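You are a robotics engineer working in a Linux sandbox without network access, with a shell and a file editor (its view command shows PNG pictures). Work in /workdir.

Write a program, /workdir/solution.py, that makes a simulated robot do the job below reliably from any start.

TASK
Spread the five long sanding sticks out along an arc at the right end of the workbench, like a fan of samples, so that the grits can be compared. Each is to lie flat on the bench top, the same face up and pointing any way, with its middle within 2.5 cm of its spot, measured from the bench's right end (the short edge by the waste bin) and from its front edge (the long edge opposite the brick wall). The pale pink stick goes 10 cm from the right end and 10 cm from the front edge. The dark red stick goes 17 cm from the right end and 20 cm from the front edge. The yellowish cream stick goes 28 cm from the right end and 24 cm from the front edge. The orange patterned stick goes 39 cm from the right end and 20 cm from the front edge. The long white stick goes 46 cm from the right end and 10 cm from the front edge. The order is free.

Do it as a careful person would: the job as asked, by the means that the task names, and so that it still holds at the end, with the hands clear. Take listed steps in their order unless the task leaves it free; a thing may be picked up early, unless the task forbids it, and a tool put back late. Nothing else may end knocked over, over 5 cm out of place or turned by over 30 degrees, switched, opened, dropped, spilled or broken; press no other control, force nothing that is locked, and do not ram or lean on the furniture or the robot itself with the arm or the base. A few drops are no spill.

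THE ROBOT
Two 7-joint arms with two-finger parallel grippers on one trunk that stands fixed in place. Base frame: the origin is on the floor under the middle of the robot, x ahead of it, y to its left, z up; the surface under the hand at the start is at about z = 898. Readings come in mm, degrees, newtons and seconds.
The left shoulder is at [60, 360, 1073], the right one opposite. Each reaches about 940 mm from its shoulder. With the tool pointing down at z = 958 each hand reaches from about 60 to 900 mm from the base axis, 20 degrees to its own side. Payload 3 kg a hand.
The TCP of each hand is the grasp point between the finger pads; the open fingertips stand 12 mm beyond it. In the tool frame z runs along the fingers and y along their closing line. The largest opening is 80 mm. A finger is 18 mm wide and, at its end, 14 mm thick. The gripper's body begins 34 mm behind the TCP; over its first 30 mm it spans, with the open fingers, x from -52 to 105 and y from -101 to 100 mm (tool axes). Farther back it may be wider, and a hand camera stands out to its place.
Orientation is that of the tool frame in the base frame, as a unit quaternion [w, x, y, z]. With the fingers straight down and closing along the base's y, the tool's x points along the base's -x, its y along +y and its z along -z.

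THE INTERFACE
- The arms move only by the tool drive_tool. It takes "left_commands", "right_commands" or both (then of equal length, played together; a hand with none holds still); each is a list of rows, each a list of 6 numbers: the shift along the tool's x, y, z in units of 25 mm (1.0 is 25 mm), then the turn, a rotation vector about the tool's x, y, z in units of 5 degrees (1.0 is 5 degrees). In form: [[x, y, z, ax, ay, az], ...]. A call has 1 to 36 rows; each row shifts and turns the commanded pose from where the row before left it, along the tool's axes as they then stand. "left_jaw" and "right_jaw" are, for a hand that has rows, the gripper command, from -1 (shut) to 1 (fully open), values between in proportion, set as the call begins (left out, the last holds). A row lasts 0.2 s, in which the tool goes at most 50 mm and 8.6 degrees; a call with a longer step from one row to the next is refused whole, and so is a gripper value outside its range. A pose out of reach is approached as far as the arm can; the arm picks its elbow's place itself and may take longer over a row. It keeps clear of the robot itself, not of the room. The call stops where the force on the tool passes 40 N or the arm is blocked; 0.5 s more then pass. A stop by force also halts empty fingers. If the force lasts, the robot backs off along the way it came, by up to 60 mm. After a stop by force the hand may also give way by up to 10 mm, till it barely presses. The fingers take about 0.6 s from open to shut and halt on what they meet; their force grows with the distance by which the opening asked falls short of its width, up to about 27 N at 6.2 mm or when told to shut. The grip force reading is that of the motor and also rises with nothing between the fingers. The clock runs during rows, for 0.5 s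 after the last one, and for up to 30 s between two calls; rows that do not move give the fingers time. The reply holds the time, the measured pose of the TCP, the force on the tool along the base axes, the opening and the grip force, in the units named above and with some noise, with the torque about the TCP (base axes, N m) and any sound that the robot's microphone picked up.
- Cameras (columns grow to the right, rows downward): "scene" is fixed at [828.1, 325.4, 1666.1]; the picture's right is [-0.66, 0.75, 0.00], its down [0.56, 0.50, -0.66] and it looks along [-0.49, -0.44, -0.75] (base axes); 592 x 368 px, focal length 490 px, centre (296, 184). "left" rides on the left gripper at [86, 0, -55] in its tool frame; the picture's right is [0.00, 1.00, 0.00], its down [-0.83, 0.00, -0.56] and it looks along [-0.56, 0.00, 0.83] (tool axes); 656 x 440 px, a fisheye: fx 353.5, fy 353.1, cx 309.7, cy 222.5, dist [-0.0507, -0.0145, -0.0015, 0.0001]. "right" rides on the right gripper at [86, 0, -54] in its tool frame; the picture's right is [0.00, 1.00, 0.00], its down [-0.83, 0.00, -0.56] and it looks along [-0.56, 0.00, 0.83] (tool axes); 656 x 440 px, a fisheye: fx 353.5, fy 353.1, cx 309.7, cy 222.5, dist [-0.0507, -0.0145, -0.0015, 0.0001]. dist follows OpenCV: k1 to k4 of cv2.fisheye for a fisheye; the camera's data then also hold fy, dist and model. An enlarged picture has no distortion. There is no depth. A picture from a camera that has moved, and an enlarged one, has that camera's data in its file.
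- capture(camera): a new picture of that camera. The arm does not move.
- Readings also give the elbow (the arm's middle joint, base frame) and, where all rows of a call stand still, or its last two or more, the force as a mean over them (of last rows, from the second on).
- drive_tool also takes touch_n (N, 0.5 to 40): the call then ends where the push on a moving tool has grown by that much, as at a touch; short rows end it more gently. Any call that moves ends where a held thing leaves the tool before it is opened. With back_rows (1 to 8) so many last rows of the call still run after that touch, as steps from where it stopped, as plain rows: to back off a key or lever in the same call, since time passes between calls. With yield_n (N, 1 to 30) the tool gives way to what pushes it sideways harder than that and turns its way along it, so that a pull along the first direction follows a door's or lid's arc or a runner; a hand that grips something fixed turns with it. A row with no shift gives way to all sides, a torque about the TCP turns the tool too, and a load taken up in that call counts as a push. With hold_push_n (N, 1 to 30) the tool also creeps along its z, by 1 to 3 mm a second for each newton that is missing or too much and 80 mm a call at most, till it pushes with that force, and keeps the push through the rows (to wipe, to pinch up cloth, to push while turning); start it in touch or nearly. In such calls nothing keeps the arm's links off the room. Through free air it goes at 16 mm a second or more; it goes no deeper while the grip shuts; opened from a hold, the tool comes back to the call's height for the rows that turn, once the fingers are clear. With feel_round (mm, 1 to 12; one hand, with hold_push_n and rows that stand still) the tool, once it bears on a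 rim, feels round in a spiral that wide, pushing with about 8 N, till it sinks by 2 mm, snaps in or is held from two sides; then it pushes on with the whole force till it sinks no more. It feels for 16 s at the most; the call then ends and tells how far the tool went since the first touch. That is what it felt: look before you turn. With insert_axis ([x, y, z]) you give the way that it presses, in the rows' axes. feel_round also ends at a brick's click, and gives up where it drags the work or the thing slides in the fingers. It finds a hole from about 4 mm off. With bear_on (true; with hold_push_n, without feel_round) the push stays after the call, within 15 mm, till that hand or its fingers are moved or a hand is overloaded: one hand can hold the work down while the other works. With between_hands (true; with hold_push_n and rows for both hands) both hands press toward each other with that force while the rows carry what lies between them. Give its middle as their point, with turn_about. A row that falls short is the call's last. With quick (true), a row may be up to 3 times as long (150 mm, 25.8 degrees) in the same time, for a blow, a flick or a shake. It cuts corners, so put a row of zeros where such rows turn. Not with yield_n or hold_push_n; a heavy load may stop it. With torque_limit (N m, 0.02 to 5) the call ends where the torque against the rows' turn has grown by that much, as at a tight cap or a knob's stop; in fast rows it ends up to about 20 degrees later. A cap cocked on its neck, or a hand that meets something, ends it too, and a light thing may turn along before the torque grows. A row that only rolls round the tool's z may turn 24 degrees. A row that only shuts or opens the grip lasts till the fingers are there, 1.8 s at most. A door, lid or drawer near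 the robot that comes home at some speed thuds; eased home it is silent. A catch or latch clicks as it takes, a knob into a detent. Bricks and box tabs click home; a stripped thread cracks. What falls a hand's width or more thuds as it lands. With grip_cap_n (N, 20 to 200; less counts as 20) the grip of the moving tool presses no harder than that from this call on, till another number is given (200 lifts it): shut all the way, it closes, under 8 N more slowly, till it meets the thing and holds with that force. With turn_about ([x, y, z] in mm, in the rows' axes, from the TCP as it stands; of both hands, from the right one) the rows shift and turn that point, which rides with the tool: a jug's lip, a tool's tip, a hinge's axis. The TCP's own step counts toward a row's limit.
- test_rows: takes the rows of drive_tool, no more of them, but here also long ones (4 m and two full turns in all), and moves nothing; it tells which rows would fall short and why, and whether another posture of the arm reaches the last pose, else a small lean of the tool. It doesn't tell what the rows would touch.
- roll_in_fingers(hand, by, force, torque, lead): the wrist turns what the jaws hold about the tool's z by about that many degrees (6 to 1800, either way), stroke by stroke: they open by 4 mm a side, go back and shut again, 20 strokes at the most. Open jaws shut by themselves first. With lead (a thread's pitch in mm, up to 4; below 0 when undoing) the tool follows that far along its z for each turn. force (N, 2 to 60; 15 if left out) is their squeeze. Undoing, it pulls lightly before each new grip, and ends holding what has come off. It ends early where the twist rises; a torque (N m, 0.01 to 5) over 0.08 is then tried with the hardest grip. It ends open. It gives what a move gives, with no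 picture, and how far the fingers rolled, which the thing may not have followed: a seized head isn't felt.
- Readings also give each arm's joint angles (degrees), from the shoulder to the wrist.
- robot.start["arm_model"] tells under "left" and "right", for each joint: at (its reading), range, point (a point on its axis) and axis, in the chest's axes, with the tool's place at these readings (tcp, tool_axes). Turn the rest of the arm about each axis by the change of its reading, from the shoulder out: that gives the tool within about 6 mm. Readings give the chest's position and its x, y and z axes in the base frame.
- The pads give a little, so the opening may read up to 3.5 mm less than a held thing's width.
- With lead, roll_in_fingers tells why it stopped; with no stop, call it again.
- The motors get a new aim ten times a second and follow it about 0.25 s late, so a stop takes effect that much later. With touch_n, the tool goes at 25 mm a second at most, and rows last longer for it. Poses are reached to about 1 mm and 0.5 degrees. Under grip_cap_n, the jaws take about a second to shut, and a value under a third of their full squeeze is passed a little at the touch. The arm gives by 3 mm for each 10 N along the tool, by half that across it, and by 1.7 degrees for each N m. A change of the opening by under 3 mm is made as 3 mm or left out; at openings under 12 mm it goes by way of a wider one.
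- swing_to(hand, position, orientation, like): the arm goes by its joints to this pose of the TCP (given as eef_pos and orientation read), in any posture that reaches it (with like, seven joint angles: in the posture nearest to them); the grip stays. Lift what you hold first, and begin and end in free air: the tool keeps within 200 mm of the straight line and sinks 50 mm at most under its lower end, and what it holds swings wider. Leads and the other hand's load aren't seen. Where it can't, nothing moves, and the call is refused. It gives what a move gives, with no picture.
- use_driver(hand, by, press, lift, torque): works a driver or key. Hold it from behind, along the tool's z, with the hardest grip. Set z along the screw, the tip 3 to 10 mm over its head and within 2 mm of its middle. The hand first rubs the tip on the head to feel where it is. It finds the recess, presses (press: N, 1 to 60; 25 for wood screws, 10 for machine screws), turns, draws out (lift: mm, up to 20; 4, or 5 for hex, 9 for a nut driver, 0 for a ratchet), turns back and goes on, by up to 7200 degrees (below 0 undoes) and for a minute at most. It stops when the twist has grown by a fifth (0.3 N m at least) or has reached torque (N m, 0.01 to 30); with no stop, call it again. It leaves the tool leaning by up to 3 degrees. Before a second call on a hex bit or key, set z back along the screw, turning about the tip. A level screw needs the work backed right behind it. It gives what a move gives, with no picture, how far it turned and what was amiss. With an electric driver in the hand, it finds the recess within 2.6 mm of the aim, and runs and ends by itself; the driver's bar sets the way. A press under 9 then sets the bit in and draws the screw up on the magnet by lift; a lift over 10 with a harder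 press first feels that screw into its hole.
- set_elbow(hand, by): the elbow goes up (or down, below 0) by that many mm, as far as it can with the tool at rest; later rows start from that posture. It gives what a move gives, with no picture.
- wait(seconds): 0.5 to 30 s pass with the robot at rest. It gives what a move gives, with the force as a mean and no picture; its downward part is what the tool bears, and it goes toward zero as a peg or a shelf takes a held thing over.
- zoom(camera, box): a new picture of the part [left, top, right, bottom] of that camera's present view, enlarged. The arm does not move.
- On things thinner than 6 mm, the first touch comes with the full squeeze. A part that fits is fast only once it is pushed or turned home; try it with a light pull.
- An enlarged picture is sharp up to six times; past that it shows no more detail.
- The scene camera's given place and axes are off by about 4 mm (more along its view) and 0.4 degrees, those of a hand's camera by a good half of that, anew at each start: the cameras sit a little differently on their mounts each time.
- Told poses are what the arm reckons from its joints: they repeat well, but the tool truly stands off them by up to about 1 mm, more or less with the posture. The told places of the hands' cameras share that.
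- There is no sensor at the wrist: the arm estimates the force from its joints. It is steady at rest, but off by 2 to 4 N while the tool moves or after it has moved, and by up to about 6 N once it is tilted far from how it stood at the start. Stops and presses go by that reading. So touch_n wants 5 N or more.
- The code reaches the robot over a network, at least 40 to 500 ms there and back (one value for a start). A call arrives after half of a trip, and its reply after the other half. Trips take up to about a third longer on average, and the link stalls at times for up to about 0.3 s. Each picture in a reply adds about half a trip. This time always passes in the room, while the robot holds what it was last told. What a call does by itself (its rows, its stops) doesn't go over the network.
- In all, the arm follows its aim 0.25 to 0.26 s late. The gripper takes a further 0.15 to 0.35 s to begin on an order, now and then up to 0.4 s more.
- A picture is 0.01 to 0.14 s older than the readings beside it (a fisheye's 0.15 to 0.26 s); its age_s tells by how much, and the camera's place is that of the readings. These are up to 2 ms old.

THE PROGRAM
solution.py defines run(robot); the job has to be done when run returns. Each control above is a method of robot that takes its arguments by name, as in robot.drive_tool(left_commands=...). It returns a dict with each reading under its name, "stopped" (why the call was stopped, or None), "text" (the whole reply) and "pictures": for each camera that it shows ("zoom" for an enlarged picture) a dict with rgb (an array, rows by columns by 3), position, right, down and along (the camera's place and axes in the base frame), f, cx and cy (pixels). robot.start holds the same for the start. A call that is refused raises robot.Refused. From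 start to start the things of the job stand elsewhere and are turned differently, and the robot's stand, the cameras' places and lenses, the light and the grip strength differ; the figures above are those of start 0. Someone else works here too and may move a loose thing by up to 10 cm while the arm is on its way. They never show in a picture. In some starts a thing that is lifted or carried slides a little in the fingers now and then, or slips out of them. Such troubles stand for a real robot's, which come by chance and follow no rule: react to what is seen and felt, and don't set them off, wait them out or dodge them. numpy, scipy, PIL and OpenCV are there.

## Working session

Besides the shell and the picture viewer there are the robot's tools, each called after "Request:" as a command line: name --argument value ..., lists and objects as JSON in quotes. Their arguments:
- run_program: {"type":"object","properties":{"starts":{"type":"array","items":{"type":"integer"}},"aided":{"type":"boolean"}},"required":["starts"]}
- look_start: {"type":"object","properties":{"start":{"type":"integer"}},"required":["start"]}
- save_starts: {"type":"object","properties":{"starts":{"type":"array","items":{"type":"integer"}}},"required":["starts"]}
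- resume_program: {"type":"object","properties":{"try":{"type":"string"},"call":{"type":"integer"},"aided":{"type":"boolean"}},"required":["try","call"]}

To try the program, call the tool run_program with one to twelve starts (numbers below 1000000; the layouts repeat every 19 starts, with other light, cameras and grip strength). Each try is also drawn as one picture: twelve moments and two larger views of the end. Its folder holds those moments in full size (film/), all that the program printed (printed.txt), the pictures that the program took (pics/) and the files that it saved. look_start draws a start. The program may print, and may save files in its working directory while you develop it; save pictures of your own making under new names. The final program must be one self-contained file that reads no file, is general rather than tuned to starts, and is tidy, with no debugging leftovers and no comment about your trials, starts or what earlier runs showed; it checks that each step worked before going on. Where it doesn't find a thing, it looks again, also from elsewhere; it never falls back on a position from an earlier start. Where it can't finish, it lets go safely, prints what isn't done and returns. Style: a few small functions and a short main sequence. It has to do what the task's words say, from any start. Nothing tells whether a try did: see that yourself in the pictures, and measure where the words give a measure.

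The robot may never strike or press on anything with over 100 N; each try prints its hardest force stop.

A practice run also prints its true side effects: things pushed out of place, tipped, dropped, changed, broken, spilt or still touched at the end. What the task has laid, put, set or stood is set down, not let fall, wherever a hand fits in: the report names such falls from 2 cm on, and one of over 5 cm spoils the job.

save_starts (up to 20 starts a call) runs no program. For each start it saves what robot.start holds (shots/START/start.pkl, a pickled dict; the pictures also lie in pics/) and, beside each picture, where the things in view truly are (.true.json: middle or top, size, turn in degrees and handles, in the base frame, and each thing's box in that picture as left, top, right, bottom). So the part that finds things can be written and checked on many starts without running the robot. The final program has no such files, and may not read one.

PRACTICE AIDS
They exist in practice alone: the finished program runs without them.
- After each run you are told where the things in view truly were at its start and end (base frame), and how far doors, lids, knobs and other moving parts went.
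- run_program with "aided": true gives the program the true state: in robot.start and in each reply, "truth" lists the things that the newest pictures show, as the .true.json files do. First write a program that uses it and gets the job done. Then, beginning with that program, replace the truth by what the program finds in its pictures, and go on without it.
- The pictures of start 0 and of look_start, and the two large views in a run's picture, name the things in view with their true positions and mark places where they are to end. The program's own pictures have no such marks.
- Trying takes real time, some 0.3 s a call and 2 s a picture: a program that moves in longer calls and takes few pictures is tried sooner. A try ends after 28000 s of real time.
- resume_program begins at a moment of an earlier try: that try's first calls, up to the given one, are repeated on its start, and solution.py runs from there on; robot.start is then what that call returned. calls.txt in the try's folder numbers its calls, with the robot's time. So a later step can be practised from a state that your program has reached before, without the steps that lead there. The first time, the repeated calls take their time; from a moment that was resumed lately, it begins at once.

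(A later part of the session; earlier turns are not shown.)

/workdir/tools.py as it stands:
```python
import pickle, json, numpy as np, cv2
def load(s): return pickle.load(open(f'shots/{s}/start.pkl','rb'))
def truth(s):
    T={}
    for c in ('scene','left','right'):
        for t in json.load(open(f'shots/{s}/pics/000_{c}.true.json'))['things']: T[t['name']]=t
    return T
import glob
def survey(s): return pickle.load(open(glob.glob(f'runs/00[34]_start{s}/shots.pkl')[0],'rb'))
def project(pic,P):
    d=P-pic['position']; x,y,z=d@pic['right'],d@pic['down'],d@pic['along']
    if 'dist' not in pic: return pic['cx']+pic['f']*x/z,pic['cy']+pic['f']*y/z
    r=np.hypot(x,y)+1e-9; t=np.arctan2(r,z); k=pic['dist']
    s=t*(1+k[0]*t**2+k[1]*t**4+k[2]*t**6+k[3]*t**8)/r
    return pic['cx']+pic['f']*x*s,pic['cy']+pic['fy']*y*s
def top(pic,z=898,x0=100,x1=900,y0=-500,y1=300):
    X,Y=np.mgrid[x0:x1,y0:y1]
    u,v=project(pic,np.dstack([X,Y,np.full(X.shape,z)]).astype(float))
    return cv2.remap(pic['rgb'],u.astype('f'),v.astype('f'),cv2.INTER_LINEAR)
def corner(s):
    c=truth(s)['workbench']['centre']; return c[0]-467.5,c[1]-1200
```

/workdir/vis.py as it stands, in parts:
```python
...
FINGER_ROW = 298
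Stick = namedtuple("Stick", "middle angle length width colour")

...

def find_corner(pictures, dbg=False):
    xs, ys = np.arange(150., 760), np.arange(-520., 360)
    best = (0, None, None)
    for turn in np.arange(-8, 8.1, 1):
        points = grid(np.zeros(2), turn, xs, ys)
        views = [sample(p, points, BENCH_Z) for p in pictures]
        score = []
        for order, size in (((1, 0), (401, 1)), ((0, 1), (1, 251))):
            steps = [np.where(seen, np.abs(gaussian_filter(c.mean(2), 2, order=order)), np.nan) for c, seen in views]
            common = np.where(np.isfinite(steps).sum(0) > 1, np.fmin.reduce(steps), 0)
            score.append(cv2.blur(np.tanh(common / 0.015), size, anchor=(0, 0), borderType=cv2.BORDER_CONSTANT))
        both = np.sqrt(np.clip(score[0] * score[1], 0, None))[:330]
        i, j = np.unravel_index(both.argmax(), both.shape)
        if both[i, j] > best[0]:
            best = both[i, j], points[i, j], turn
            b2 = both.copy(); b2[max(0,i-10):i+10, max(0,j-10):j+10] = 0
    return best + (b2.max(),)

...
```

View /workdir/pics/t.png

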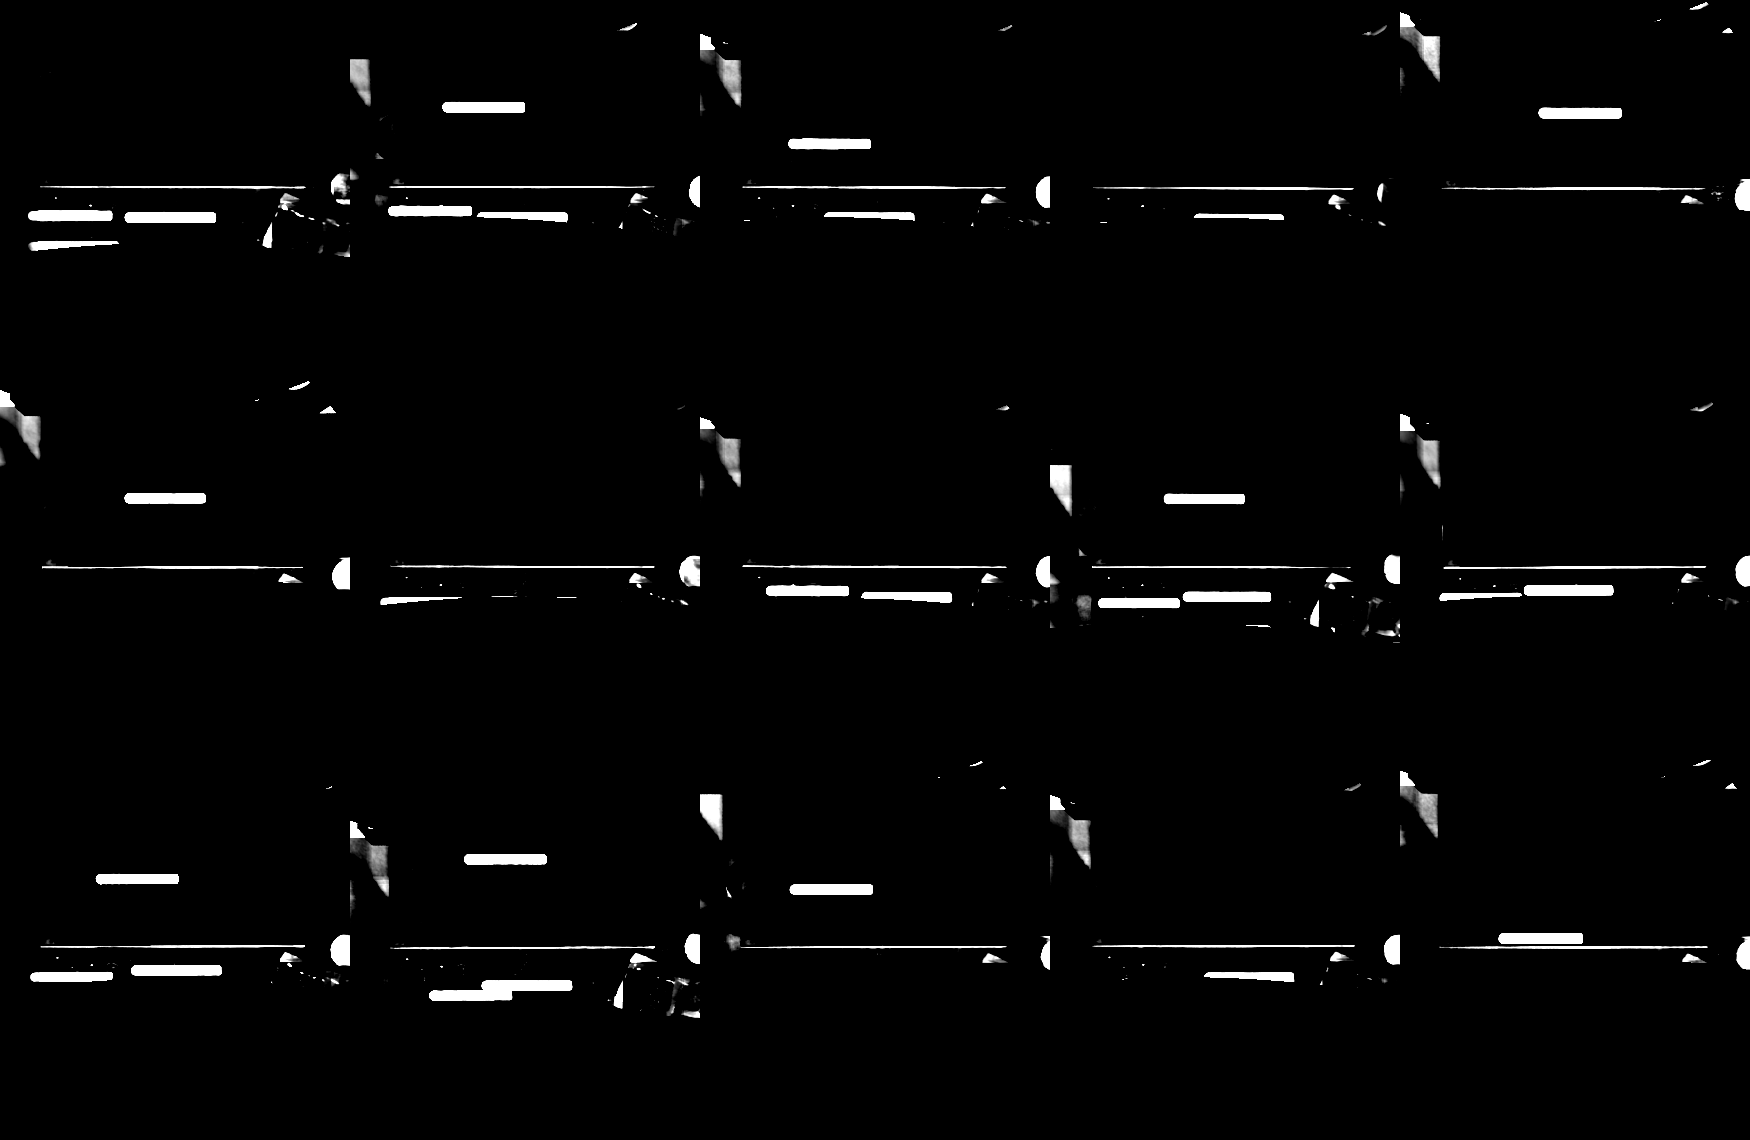

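```bash
cd /workdir; cat > solution.py <<'E'
"""Fan five sanding sticks out along an arc at the right end of a workbench.

Lengths are in mm and angles in degrees, in the robot's base frame.
"""
from collections import Counter, namedtuple

import cv2
import numpy as np
from scipy.ndimage import gaussian_filter, gaussian_filter1d
from scipy.optimize import linear_sum_assignment
from scipy.spatial.transform import Rotation

# Spots and the hub of the fan, as (from the front edge, from the right end).
SPOTS = {"pink": (100, 100), "white": (100, 460), "red": (200, 170),
         "patterned": (200, 390), "cream": (240, 280)}
HUB = (50, 280)
# How each stick looks: length, log(red / green), log(green / blue).
LOOKS = {"pink": (162, 0.34, 0.10), "white": (178, 0.10, 0.15), "red": (176, 0.51, 0.24),
         "patterned": (176, 0.29, 0.33), "cream": (163, 0.12, 0.26)}
LOOK_SPREAD = (7, 0.06, 0.06)
THICKNESS = 3
TOLERANCE = 12

BENCH_Z = 898
TOUCH_Z = BENCH_Z + 12      # TCP height with the fingertips on the bench
CARRY_LIFT = 12
LOOK_Z = BENCH_Z + 150
FINGER_ROW = 298            # the fingers hide a hand camera's picture below this row
SHOULDER = {"left": (60, 360), "right": (60, -360)}
WRIST_MIDDLE = {"left": -45, "right": 45}
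PARKED = {"left": (400, 450, 1180), "right": (400, -480, 1180)}

Frame = namedtuple("Frame", "origin angle")
Stick = namedtuple("Stick", "middle angle length width colour")
Grip = namedtuple("Grip", "offset opening margin")


class StepFailed(Exception):
    pass


# ---------------------------------------------------------------- geometry

def heading(angle):
    return np.array([np.cos(np.radians(angle)), np.sin(np.radians(angle))])


def bearing(vector):
    return np.degrees(np.arctan2(vector[1], vector[0]))


def nearest_turn(angle, near, period=180):
    return near + (angle - near + period / 2) % period - period / 2


def grid(origin, angle, along, across):
    """Points of a rectangle in the plane, indexed [along, across]."""
    return (origin + np.reshape(along, (-1, 1, 1)) * heading(angle)
            + np.reshape(across, (1, -1, 1)) * heading(angle + 90))


def local(points, origin, angle):
    return (points - origin) @ heading(angle), (points - origin) @ heading(angle + 90)


def gap(points, sticks):
    """Least distance from the points to any of the sticks."""
    least = np.inf
    for stick in sticks:
        along, across = np.abs(local(points, stick.middle, stick.angle))
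        least = min(least, np.hypot(np.maximum(along - stick.length / 2, 0),
                                    np.maximum(across - stick.width / 2, 0)).min())
    return least


def outline(stick):
    return grid(stick.middle, stick.angle, np.linspace(-0.5, 0.5, 31) * stick.length,
                np.linspace(-0.5, 0.5, 3) * stick.width)


# ------------------------------------------------------------------ vision

def sample(picture, points, z=BENCH_Z + THICKNESS):
    """A fisheye picture's colours at points of a level plane, and which are in clear view."""
    ray = np.dstack([points, np.full(points.shape[:2], z)]) - picture["position"]
    x, y, depth = (ray @ picture[axis] for axis in ("right", "down", "along"))
    radius = np.hypot(x, y) + 1e-9
    off_axis = np.arctan2(radius, depth)
    scale = off_axis * np.polyval([*picture["dist"][::-1], 1], off_axis ** 2) / radius
    u = np.float32(picture["cx"] + picture["f"] * x * scale)
    v = np.float32(picture["cy"] + picture["fy"] * y * scale)
    rgb = np.float32(picture["rgb"]) + 8
    seen = (u > 1) & (u < rgb.shape[1] - 2) & (v > 1) & (v < FINGER_ROW) & (off_axis < 0.98)
    return cv2.remap(rgb, u, v, cv2.INTER_LINEAR, borderMode=cv2.BORDER_REPLICATE), seen


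def corner_scores(pictures, points):
    """How well each point does as the bench's front right corner.

    Only edges at the height of the bench top stay in place from view to view.
    """
    views = [sample(picture, points, BENCH_Z) for picture in pictures]
    score = 1
    for order, run in (((1, 0), (401, 1)), ((0, 1), (1, 251))):
        steps = [np.where(seen, np.abs(gaussian_filter(np.log(rgb.mean(2)), 2, order)), np.nan)
                 for rgb, seen in views]
        shared = np.where(np.isfinite(steps).sum(0) > 1, np.fmin.reduce(steps), 0)
        score = score * cv2.blur(np.tanh(shared / 0.025), run, anchor=(0, 0),
                                 borderType=cv2.BORDER_CONSTANT)
    return score


def bench_in(pictures):
    best, bench = 0.3, None
    for angle in range(-10, 11):
        points = grid(0, angle, np.arange(150, 740), np.arange(-520, 360))
        score = corner_scores(pictures, points)[:330]
        if score.max() > best:
            best = score.max()
            bench = Frame(points[np.unravel_index(score.argmax(), score.shape)], angle)
    return bench


def bright_band(profile, positions, narrowest, widest):
    """Middle and width of the band that a profile rises into and falls out of."""
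    rise = gaussian_filter1d(profile, 1.5, order=1)
    span = positions[None, :] - positions[:, None]
    score = np.minimum(rise[:, None], -rise) + 0.3 * (rise[:, None] - rise)
    score[(span < narrowest) | (span > widest)] = -np.inf
    first, last = np.unravel_index(score.argmax(), score.shape)
    return (positions[first] + positions[last]) / 2, span[first, last]


def fit_stick(picture, middle, angle):
    """Settle a rough guess on the sides and the ends of a stick."""
    across, along = np.arange(-18, 18.1, 0.5), np.arange(-108, 108.1, 0.5)
    for _ in range(2):
        red = sample(picture, grid(middle, angle, np.arange(-69.5, 70), across))[0][..., 0]
        (rear, width), (front, _) = (bright_band(half.mean(0), across, 15, 24)
                                     for half in np.split(red, 2))
        middle = middle + (rear + front) / 2 * heading(angle + 90)
        angle = angle + np.degrees((front - rear) / 70)
        red = sample(picture, grid(middle, angle, along, np.arange(-3, 4)))[0][..., 0]
        shift, length = bright_band(red.mean(1), along, 155, 185)
        middle = middle + shift * heading(angle)
    face = np.log(sample(picture, grid(middle, angle, np.arange(-70, 71), np.arange(-5, 6)))[0])
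    return Stick(middle, angle, length, width, np.median(-np.diff(face), axis=(0, 1)))


def stick_template(angle):
    along, across = np.abs(local(grid(0, 0, *[np.arange(-100, 101, 2)] * 2), 0, angle))
    face = (along < 78) & (across < 7)
    sides = (along < 78) & (across > 12) & (across < 19)
    ends = (along > 91) & (along < 99) & (across < 7)
    return np.float32(face / face.sum() - 0.6 * sides / sides.sum() - 0.15 * ends / ends.sum())


def sticks_in(picture, bench):
    """The stick-shaped things that a picture shows whole on the bench."""
    points = grid(*bench, np.arange(-80, 740, 2), np.arange(-80, 680, 2))
    rgb, seen = sample(picture, points)
    level = gaussian_filter(np.log(rgb[..., 0]), 0.6)
    ground = cv2.morphologyEx(level, cv2.MORPH_OPEN, np.ones((35, 35)))
    bright = np.clip((level - ground - 0.3) / 0.2, 0, 1) * seen
    angles = np.arange(0, 180, 3)
    fit = np.array([cv2.filter2D(bright, -1, stick_template(angle)) for angle in angles])
    fit *= np.minimum(*local(points, *bench)) > 0
    sticks, unclaimed = [], bright.copy()
    while fit.max() > 0.45:
        k, i, j = np.unravel_index(fit.argmax(), fit.shape)
        fit[np.abs(nearest_turn(angles - angles[k], 0)) < 10,
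            max(i - 4, 0):i + 5, max(j - 4, 0):j + 5] = 0
        along, across = np.abs(local(points, points[i, j], bench.angle + angles[k]))
        face = (along < 74) & (across < 5)
        if bright[face].mean() < 0.85 or unclaimed[face].mean() < 0.55:
            continue
        stick = fit_stick(picture, points[i, j], bench.angle + angles[k])
        along, across = np.abs(local(points, stick.middle, stick.angle))
        unclaimed[(along < stick.length / 2) & (across < stick.width / 2 + 1)] = 0
        rim = (along < stick.length / 2 + 8) & (across < 18)
        if seen[rim].all() and min(local(stick.middle, *bench)) > 4:
            sticks.append(stick)
    return sticks


def same_place(one, other):
    return (np.linalg.norm(one.middle - other.middle) < 14
            and abs(nearest_turn(one.angle - other.angle, 0)) < 8)


def name_sticks(sticks):
    """Tell the sticks apart by length and colour; a colour cast shifts them all alike."""
    looks = np.reshape([(stick.length, *stick.colour) for stick in sticks], (1, -1, 3))
    cost = (((looks - np.array(list(LOOKS.values()))[:, None]) / LOOK_SPREAD) ** 2).sum(2)
    return {list(LOOKS)[row]: sticks[column]
            for row, column in zip(*linear_sum_assignment(cost)) if cost[row, column] < 25}


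# ------------------------------------------------------------------ motion

def attitude(yaw, tilt):
    """Fingers down; the camera looks toward yaw, and more steeply down with tilt."""
    return Rotation.from_euler("ZY", [yaw, 180 + tilt], degrees=True)


def easy_yaw(hand, point):
    """The yaw that leaves the wrist in the middle of its range."""
    return bearing(np.subtract(point[:2], SHOULDER[hand])) + WRIST_MIDDLE[hand]


class Arms:
    """Moves the hands through poses (x, y, z, yaw, tilt) and keeps the latest readings."""

    def __init__(self, robot):
        self.robot, self.readings = robot, robot.start

    def rotation(self, hand):
        return Rotation.from_quat(np.roll(self.readings[f"{hand}_orientation"], -1))

    def pose(self, hand):
        place = self.readings[f"{hand}_eef_pos"]
        x_axis, y_axis, _ = self.rotation(hand).as_matrix().T
        yaw = nearest_turn(bearing(y_axis) - 90, easy_yaw(hand, place), 360)
        return np.array([*place, yaw, np.degrees(np.arcsin(x_axis[2]))])

    def opening(self, hand):
        return self.readings[f"{hand}_opening"]

    def rows(self, hand, poses, step):
        here, turned, rows = self.pose(hand), self.rotation(hand), []
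        for pose in np.array(poses, float):
            way = pose - here
            count = int(max(np.linalg.norm(way[:3]) / step, np.linalg.norm(way[3:]) / 7)) + 1
            for between in np.linspace(here, pose, count + 1)[1:]:
                aim = attitude(*between[3:])
                rows.append([*turned.inv().apply(way[:3] / count) / 25,
                             *(turned.inv() * aim).as_rotvec(degrees=True) / 5])
                turned = aim
            here = pose
        return np.array(rows).tolist()

    def reaches(self, hand, poses):
        reply = self.robot.test_rows(**{f"{hand}_commands": self.rows(hand, poses, 150)})
        print('  test', hand, np.round(poses[-1]), reply['text'][:300])
        return reply["text"].startswith("every row is in reach")

    def drive(self, hand, rows, opening=None, **options):
        if opening is not None:
            options[f"{hand}_jaw"] = float(np.clip(opening / 40 - 1, -1, 1))
        for first in range(0, len(rows), 36):
            self.readings = r = self.robot.drive_tool(
                **{f"{hand}_commands": rows[first:first + 36]}, **options)
            print('   ', r['t'], hand, self.pose(hand).round(1), r[hand+'_force'], r[hand+'_opening'], r[hand+'_gripper_force'], r['stopped'], [l for l in r['text'].split('\n') if 'sound' in l or 'hear' in l])
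            if self.readings["stopped"]:
                return False
        return True

    def move(self, hand, *poses, step=35, opening=None):
        rows = self.rows(hand, poses, step) + [[0] * 6]
        if not self.drive(hand, rows, opening):
            raise StepFailed(self.readings["stopped"])
        if np.abs(self.pose(hand) - poses[-1]).max() > 6:
            raise StepFailed(f"the {hand} hand fell short of its pose")

    def travel(self, hand, pose):
        """Go to a pose in free air with open fingers, rising clear of the bench first."""
        here = self.pose(hand)
        here[2] = max(here[2], LOOK_Z)
        self.move(hand, here, pose, opening=None)
        if self.opening(hand) < 75:
            self.set_fingers(hand, 80)

    def take_turn(self, hand):
        """Put the other hand out of the way of this one."""
        other = "left" if hand == "right" else "right"
        if np.linalg.norm(self.pose(other)[:3] - PARKED[other]) > 20:
            self.travel(other, (*PARKED[other], 0, 0))

    def set_fingers(self, hand, opening):
        self.drive(hand, [[0] * 6] * 4, opening)

    def touch_down(self, hand):
        """Lower the hand gently until it meets something; return the height of that."""
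        pose = self.pose(hand)
        pose[2] = TOUCH_Z - 5
        if self.drive(hand, self.rows(hand, [pose], 0.8), touch_n=6):
            raise StepFailed("the bench was not felt")
        return self.pose(hand)[2] - TOUCH_Z

    def picture(self, hand):
        return self.robot.capture(camera=hand)["pictures"][hand]

    def view_from(self, pose):
        self.take_turn("right")
        self.travel("right", pose)
        return self.picture("right")


# ----------------------------------------------------------------- looking

def find_bench(arms):
    for x, y in ((0, 0), (40, -50), (-30, 50)):
        poses = ((450 + x, y - 30, 1160, 0, 32), (380 + x, y - 190, 1200, 0, 32),
                 (520 + x, y - 150, 1180, 0, 32))
        bench = bench_in([arms.view_from(pose) for pose in poses])
        if bench:
            return bench
    return None


def survey(arms, bench):
    """Look the bench over, from more and more places until all five sticks are seen."""
    seen, named = [], {}
    for front, end, z, tilt in ((200, 220, 1190, 22), (380, 170, 1160, 2), (300, 60, 1170, 5),
                                (300, 330, 1150, 5), (130, 250, 1150, 25), (420, 200, 1100, 0)):
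        picture = arms.view_from((*grid(*bench, front, end)[0, 0], z, bench.angle, tilt))
        fresh = sticks_in(picture, bench)
        seen = [old for old in seen if not any(same_place(old, new) for new in fresh)] + fresh
        named = name_sticks(seen)
        if len(named) == len(SPOTS):
            break
    print('survey', len(seen), {n: (s.middle.round(1).tolist(), round(s.angle, 1), s.length, s.width, s.colour.round(2).tolist()) for n, s in named.items()})
    return named


# ---------------------------------------------------------------- planning

def best_grip(stick, others):
    """Where along a stick, and how far open, the fingers best fit down beside it."""
    grips = []
    for offset in range(-65, 66, 5):
        for slack in (8, 6, 4, 3):
            inner = stick.width / 2 + slack
            across = np.outer([-1, 1], inner + np.array([0, 7, 14])).ravel()
            fingers = grid(stick.middle, stick.angle, offset + np.array([-11, 0, 11]), across)
            grips.append(Grip(offset, 2 * inner, min(slack, gap(fingers, others))))
    return max(grips, key=lambda grip: min(grip.margin, 6) + grip.opening / 100 - abs(grip.offset) / 50)


def fanned(name, stick, bench):
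    """The stick as it is to lie: on its spot, pointing away from the hub."""
    angle = bench.angle + bearing(np.subtract(SPOTS[name], HUB))
    return stick._replace(middle=grid(*bench, *SPOTS[name])[0, 0], angle=nearest_turn(angle, stick.angle))


def others_than(name, sticks):
    return [stick for other, stick in sticks.items() if other != name]


def is_done(name, sticks, bench):
    if name not in sticks:
        return False
    stick = sticks[name]
    return (np.linalg.norm(stick.middle - fanned(name, stick, bench).middle) < TOLERANCE
            and gap(outline(stick), others_than(name, sticks)) > 0)


def difficulty(name, sticks, bench):
    """Best moved next is a stick with a free spot, room for the fingers and a clear way."""
    stick, others = sticks[name], others_than(name, sticks)
    goal = fanned(name, stick, bench)
    way = [stick._replace(middle=stick.middle + t * (goal.middle - stick.middle),
                          angle=stick.angle + t * (goal.angle - stick.angle))
           for t in np.linspace(0.05, 1, 20)]
    crossing = np.mean([gap(outline(between), others) == 0 for between in way])
    return (100 * (gap(outline(goal), others) < 8) + 5 * max(6 - best_grip(stick, others).margin, 0)
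            + 10 * crossing + 0.5 * list(SPOTS).index(name))


def look_pose(stick, yaw):
    return (*stick.middle - 20 * heading(yaw), LOOK_Z, yaw, 0)


def choose_hand(arms, stick, goal):
    """The hand and its yaw for which both the stick and its spot are in easy reach."""
    turn, ways = goal.angle - stick.angle, []
    for hand in SHOULDER:
        stretch = max(abs(np.linalg.norm(s.middle - SHOULDER[hand]) - 520) for s in (stick, goal))
        easy = easy_yaw(hand, stick.middle)
        for yaw in nearest_turn(stick.angle, easy) + np.array([-180, 0, 180]):
            twist = max(abs(yaw - easy), abs(yaw + turn - easy_yaw(hand, goal.middle)))
            if twist < 155:
                ways.append((max(stretch, 200) + 0.1 * twist + 20 * (hand == "left"), hand, yaw))
    for _, hand, yaw in sorted(ways):
        arms.take_turn(hand)
        if arms.reaches(hand, [look_pose(stick, yaw), (*stick.middle, TOUCH_Z, yaw, 0),
                               (*goal.middle, TOUCH_Z, yaw + turn, 0)]):
            return hand, yaw
    raise StepFailed("neither hand reaches it")


# ---------------------------------------------------------------- handling

def pick_up(arms, hand, yaw, stick, others, bench):
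    """Look again from close by and pinch the stick by its long edges; return it and the grip."""
    arms.travel(hand, look_pose(stick, yaw))
    near = sticks_in(arms.picture(hand), bench)
    print('  near', [(s.middle.round(1).tolist(), round(s.angle, 1), s.length, s.width) for s in near])
    match = [s for s in near if same_place(s, stick)]
    if not match:
        raise StepFailed("it is no longer where it was seen")
    stick = match[0]._replace(angle=nearest_turn(match[0].angle, yaw))
    others = [o for o in others if not any(same_place(o, s) for s in near)]
    grip = best_grip(stick, others + [s for s in near if s is not match[0]])
    print('  grip', grip)
    point = stick.middle + grip.offset * heading(stick.angle)
    arms.move(hand, (*point, TOUCH_Z + 30, stick.angle, 0), opening=grip.opening)
    arms.move(hand, (*point, TOUCH_Z + 6, stick.angle, 0), step=10)
    if arms.touch_down(hand) > 2:
        raise StepFailed("a finger came down on something")
    arms.set_fingers(hand, 0)
    arms.move(hand, arms.pose(hand) + (0, 0, CARRY_LIFT, 0, 0), step=5)
    if abs(arms.opening(hand) - stick.width) > 6:
        raise StepFailed("it is not in the fingers")
    return stick, grip


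def lay_down(arms, hand, stick, grip, goal):
    """Carry the stick just above the bench and set it down before letting go."""
    yaw = nearest_turn(goal.angle, stick.angle + (goal.angle - stick.angle))
    point = goal.middle + grip.offset * heading(yaw)
    arms.move(hand, (*point, TOUCH_Z + CARRY_LIFT, yaw, 0), step=20)
    arms.move(hand, (*point, TOUCH_Z + 5, yaw, 0), step=5)
    arms.touch_down(hand)
    let_go(arms, hand)


def let_go(arms, hand):
    arms.set_fingers(hand, min(arms.opening(hand) + 12, 80))
    arms.move(hand, arms.pose(hand) + (0, 0, 30, 0, 0), step=10)


def move_stick(arms, name, sticks, bench):
    stick = sticks[name]
    goal = fanned(name, stick, bench)
    hand, yaw = choose_hand(arms, stick, goal)
    goal = goal._replace(angle=yaw + goal.angle - stick.angle)
    try:
        stick, grip = pick_up(arms, hand, yaw, stick, others_than(name, sticks), bench)
        lay_down(arms, hand, stick, grip, goal)
    except StepFailed:
        let_go(arms, hand)
        raise


def run(robot):
    arms = Arms(robot)
    bench = find_bench(arms)
    print(bench)
    tries = Counter()
    while True:
        sticks = survey(arms, bench)
        todo = [name for name in sticks if not is_done(name, sticks, bench) and tries[name] < 4]
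        if not todo:
            break
        name = min(todo, key=lambda name: difficulty(name, sticks, bench))
        tries[name] += 1
        print('== move', name)
        try:
            move_stick(arms, name, sticks, bench)
        except StepFailed as reason:
            print(f"{name} stick: {reason}")
    print('RESULT', {n: is_done(n, sticks, bench) for n in SPOTS}, dict(tries))
E
cat > t2.py <<'E'
from tools import *
import solution as S,time
names=list(S.SPOTS)
F={n:[] for n in names}; E=[]
for s in range(19):
    T=truth(s); b=S.bench_in(survey(s)[:3]); E.append([*(b.origin-corner(s)),b.angle])
    for k,p in enumerate(survey(s)[:4]+[load(s)['pictures']['right']]):
        t=time.time()
        for st in S.sticks_in(p,b):
            e={n:st.middle-T[n+' sanding stick']['centre'][:2] for n in names}
            n=min(e,key=lambda n:np.linalg.norm(e[n]))
            if np.linalg.norm(e[n])>9: print('BAD',s,k,n,e[n].round(),(st.middle-b.origin).round(),round(st.angle),st.length,st.width)
            else: F[n].append([s,k,*e[n],st.angle-90,st.length,st.width,*st.colour])
print(time.time()-t)
np.set_printoptions(precision=2,suppress=True,linewidth=150)
print(np.array(E).T)
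for n in names:
    a=np.array(F[n])[:,2:]; print(n,len(a),a.mean(0),a.std(0)); print('   ',a.min(0),a.max(0))
E
python3 t2.py | tail -40
```

```text
BAD 2 3 white [-60. 430.] [315. 685.] 110 185.0 24.0
BAD 2 3 white [-50. 417.] [325. 672.] 86 162.5 23.0
BAD 11 2 white [-72. 409.] [318. 684.] 113 178.5 23.5
BAD 11 2 white [-69. 410.] [321. 685.] 86 182.0 18.5
BAD 13 3 white [-66. 366.] [314. 681.] 110 182.5 24.0
BAD 13 3 patterned [-113.  337.] [334. 668.] 69 163.5 17.0
BAD 14 3 white [-44. 403.] [351. 685.] 73 178.0 16.5
BAD 14 3 white [-89. 368.] [306. 650.] 66 161.5 16.0
BAD 18 4 patterned [8. 6.] [449. 331.] 90 180.5 23.0
1.3737494945526123
[[-4.5 -1.5 -0.5  2.5  1.5  1.5 -2.5 -2.5  1.5  0.5 -3.5 -0.5 -1.5 -2.5 -2.5 -1.5 -0.5 -0.5  3.5]
 [-4.  -2.   1.   0.  -1.   1.  -2.   3.   2.   4.  -3.  -2.  -1.   1.  -4.  -2.  -2.   0.   1. ]
 [ 0.   0.   0.   0.   0.   0.   0.   0.   0.   0.   0.   0.   0.   0.   0.   0.   0.   0.   0. ]]
pink 61 [ -0.73   0.14  -0.03 163.89  20.12   0.34   0.1 ] [2.17 2.05 0.22 1.33 0.47 0.03 0.03]
    [ -5.42  -4.    -0.41 161.    19.5    0.29   0.03] [  5.38   4.5    0.41 167.    22.     0.45   0.17]
white 17 [  0.09   0.07  -0.08 180.    20.74   0.1    0.14] [2.24 3.07 0.26 2.22 0.79 0.04 0.05]
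    [ -3.    -6.25  -0.82 175.5   19.     0.03   0.05] [  5.5    5.75   0.41 183.    22.     0.2    0.23]
red 9 [ -0.18   0.53   0.07 177.61  19.89   0.52   0.24] [3.3  1.84 0.39 2.18 0.99 0.04 0.04]
    [ -3.75  -3.5   -0.41 174.    18.5    0.47   0.18] [  7.63   3.     0.82 180.5   21.5    0.57   0.28]
patterned 10 [ -0.5    0.25  -0.12 177.1   23.1    0.29   0.35] [2.39 3.04 0.36 2.08 0.86 0.05 0.05]
    [ -4.62  -7.25  -0.61 173.    21.5    0.24   0.3 ] [  3.5    3.5    0.61 180.5   24.     0.38   0.45]
cream 16 [ -0.59  -0.55  -0.04 164.5   19.97   0.13   0.26] [2.3  2.2  0.24 1.98 0.76 0.04 0.04]
    [ -3.38  -5.5   -0.41 161.    18.5    0.08   0.2 ] [  5.62   2.75   0.41 168.    21.     0.2    0.33]
```

Request:
run_program --starts '[0]'

```text
start 0: the program ran to its end; ended at 350 s after 160 calls; force stops 0; side effects: none; picture: runs/005_start0/film.png
truly, at the start (base frame, mm): pink sanding stick middle [243.0, -144.0, 899.0], turned -90.0 degrees; workbench middle [682.0, 850.0, 449.0], turned -90.0 degrees; red sanding stick middle [647.0, -280.0, 899.0], turned -90.0 degrees; cream sanding stick middle [587.0, -286.0, 899.0], turned -90.0 degrees; patterned sanding stick middle [660.0, -88.0, 899.0], turned -90.0 degrees; white sanding stick middle [590.0, -88.0, 899.0], turned -90.0 degrees; black pigment tub middle [534.0, 211.0, 922.0], turned -90.0 degrees; copper parts bag middle [612.0, 165.0, 904.0]; grey parts bag middle [631.0, 245.0, 904.0]; model holder stand middle [560.0, 358.0, 930.0], turned -90.0 degrees
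truly, at the end (base frame, mm): pink sanding stick middle [311.0, -253.0, 899.0], turned -75.0 degrees; workbench middle [682.0, 850.0, 449.0], turned -90.0 degrees; red sanding stick middle [409.0, -181.0, 899.0], turned -36.0 degrees; cream sanding stick middle [453.0, -73.0, 899.0], turned 180.0 degrees; patterned sanding stick middle [412.0, 38.0, 899.0], turned -144.0 degrees; white sanding stick middle [312.0, 110.0, 899.0], turned -105.0 degrees; model holder stand middle [560.0, 358.0, 930.0], turned -90.0 degrees; computer mouse middle [611.0, 513.0, 918.0], turned -78.0 degrees; hand drill grip middle [597.0, 359.0, 914.0], turned -86.0 degrees; black paint jar cap middle [662.0, 423.0, 939.0], turned -165.0 degrees; short sanding stick middle [627.0, 420.0, 901.0], turned -33.0 degrees; black paint jar middle [662.0, 423.0, 922.0], turned -165.0 degrees; black pigment tub middle [534.0, 211.0, 922.0], turned -90.0 degrees; red glue tube cap middle [647.0, 342.0, 909.0], turned -73.0 degrees; smoke paint jar cap middle [701.0, 402.0, 936.0], turned -165.0 degrees; amber lens bag middle [639.0, 286.0, 918.0]
truly, parts that move: nipper handle turns from 0 (shut) to 16 (open) degrees: -0 at the start, -0 to -0 on the way, -0 at the end
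017e+02  9.156e+02  1.110e+01 -3.000e-01] [-0.2, -0.2, -0.5] 35.5 0.0 None []
    323.9 right [ 4.697e+02 -1.016e+02  9.100e+02  1.110e+01 -3.000e-01] [-0.2, 0.3, -0.8] 35.5 0.0 stopped in row 12 (right hand): the force on the tool changed by as much as was asked; the commanded pose now lies on the row's line, as far along as the tool got []
    326.1 right [ 4.697e+02 -1.016e+02  9.100e+02  1.110e+01 -3.000e-01] [-0.1, 0.1, -0.7] 16.8 26.9 None []
    327.8 right [ 4.695e+02 -1.017e+02  9.214e+02  1.110e+01 -3.000e-01] [0.4, 0.5, 0.1] 16.8 26.8 None []
    329.1 right [ 4.511e+02 -7.320e+01  9.228e+02  5.000e-01  3.000e-01] [0.1, -0.1, -0.4] 16.8 26.5 None []
    330.6 right [ 4.511e+02 -7.350e+01  9.148e+02  0.000e+00 -1.000e-01] [-0.5, -0.8, 0.5] 16.8 27.3 None []
    333.6 right [ 4.514e+02 -7.270e+01  9.101e+02 -3.000e-01 -1.000e-01] [0.7, -0.1, -0.2] 16.8 27.3 stopped in row 11 (right hand): the force on the tool changed by as much as was asked; the commanded pose now lies on the row's line, as far along as the tool got []
    335.6 right [ 4.514e+02 -7.270e+01  9.101e+02 -3.000e-01 -1.000e-01] [1.0, 0.1, -0.3] 29.0 0.0 None []
    337.4 right [ 4.511e+02 -7.300e+01  9.398e+02 -3.000e-01 -1.000e-01] [-0.4, -0.1, 0.1] 29.0 0.0 None []
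    340.2 right [ 4.1100e+02 -1.3310e+02  1.1901e+03 -1.0000e-01  2.1800e+01] [0.6, -0.2, -0.5] 29.0 0.1 None []
    342.9 right [ 4.1110e+02 -1.3300e+02  1.1899e+03 -2.0000e-01  2.1900e+01] [0.7, 0.0, -0.4] 79.8 0.1 None []
    346.8 right [ 5.9130e+02 -1.8240e+02  1.1592e+03  1.0000e-01  2.3000e+00] [0.1, 0.2, 0.0] 79.8 0.0 None []
    349.6 right [ 5.1100e+02 -2.9240e+02  1.1698e+03  3.0000e-01  4.7000e+00] [0.1, -0.4, 0.1] 79.8 0.0 None []
survey 5 {'pink': ([307.4, -256.9], np.float64(105.2), np.float64(166.0), np.float64(20.5), [0.36000001430511475, 0.09000000357627869]), 'white': ([310.0, 110.2], np.float64(74.2), np.float64(180.0), np.float64(20.0), [0.0, 0.03999999910593033]), 'red': ([406.7, -183.7], np.float64(143.8), np.float64(179.0), np.float64(19.0), [0.49000000953674316, 0.1599999964237213]), 'patterned': ([410.8, 37.3], np.float64(35.8), np.float64(178.0), np.float64(22.0), [0.12999999523162842, 0.2800000011920929]), 'cream': ([450.5, -72.8], np.float64(-0.8), np.float64(165.0), np.float64(19.0), [0.10000000149011612, 0.18000000715255737])}
RESULT {'pink': np.True_, 'white': np.True_, 'red': np.True_, 'patterned': np.True_, 'cream': np.True_} {'pink': 3, 'white': 1, 'patterned': 1, 'cream': 2, 'red': 1}
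```

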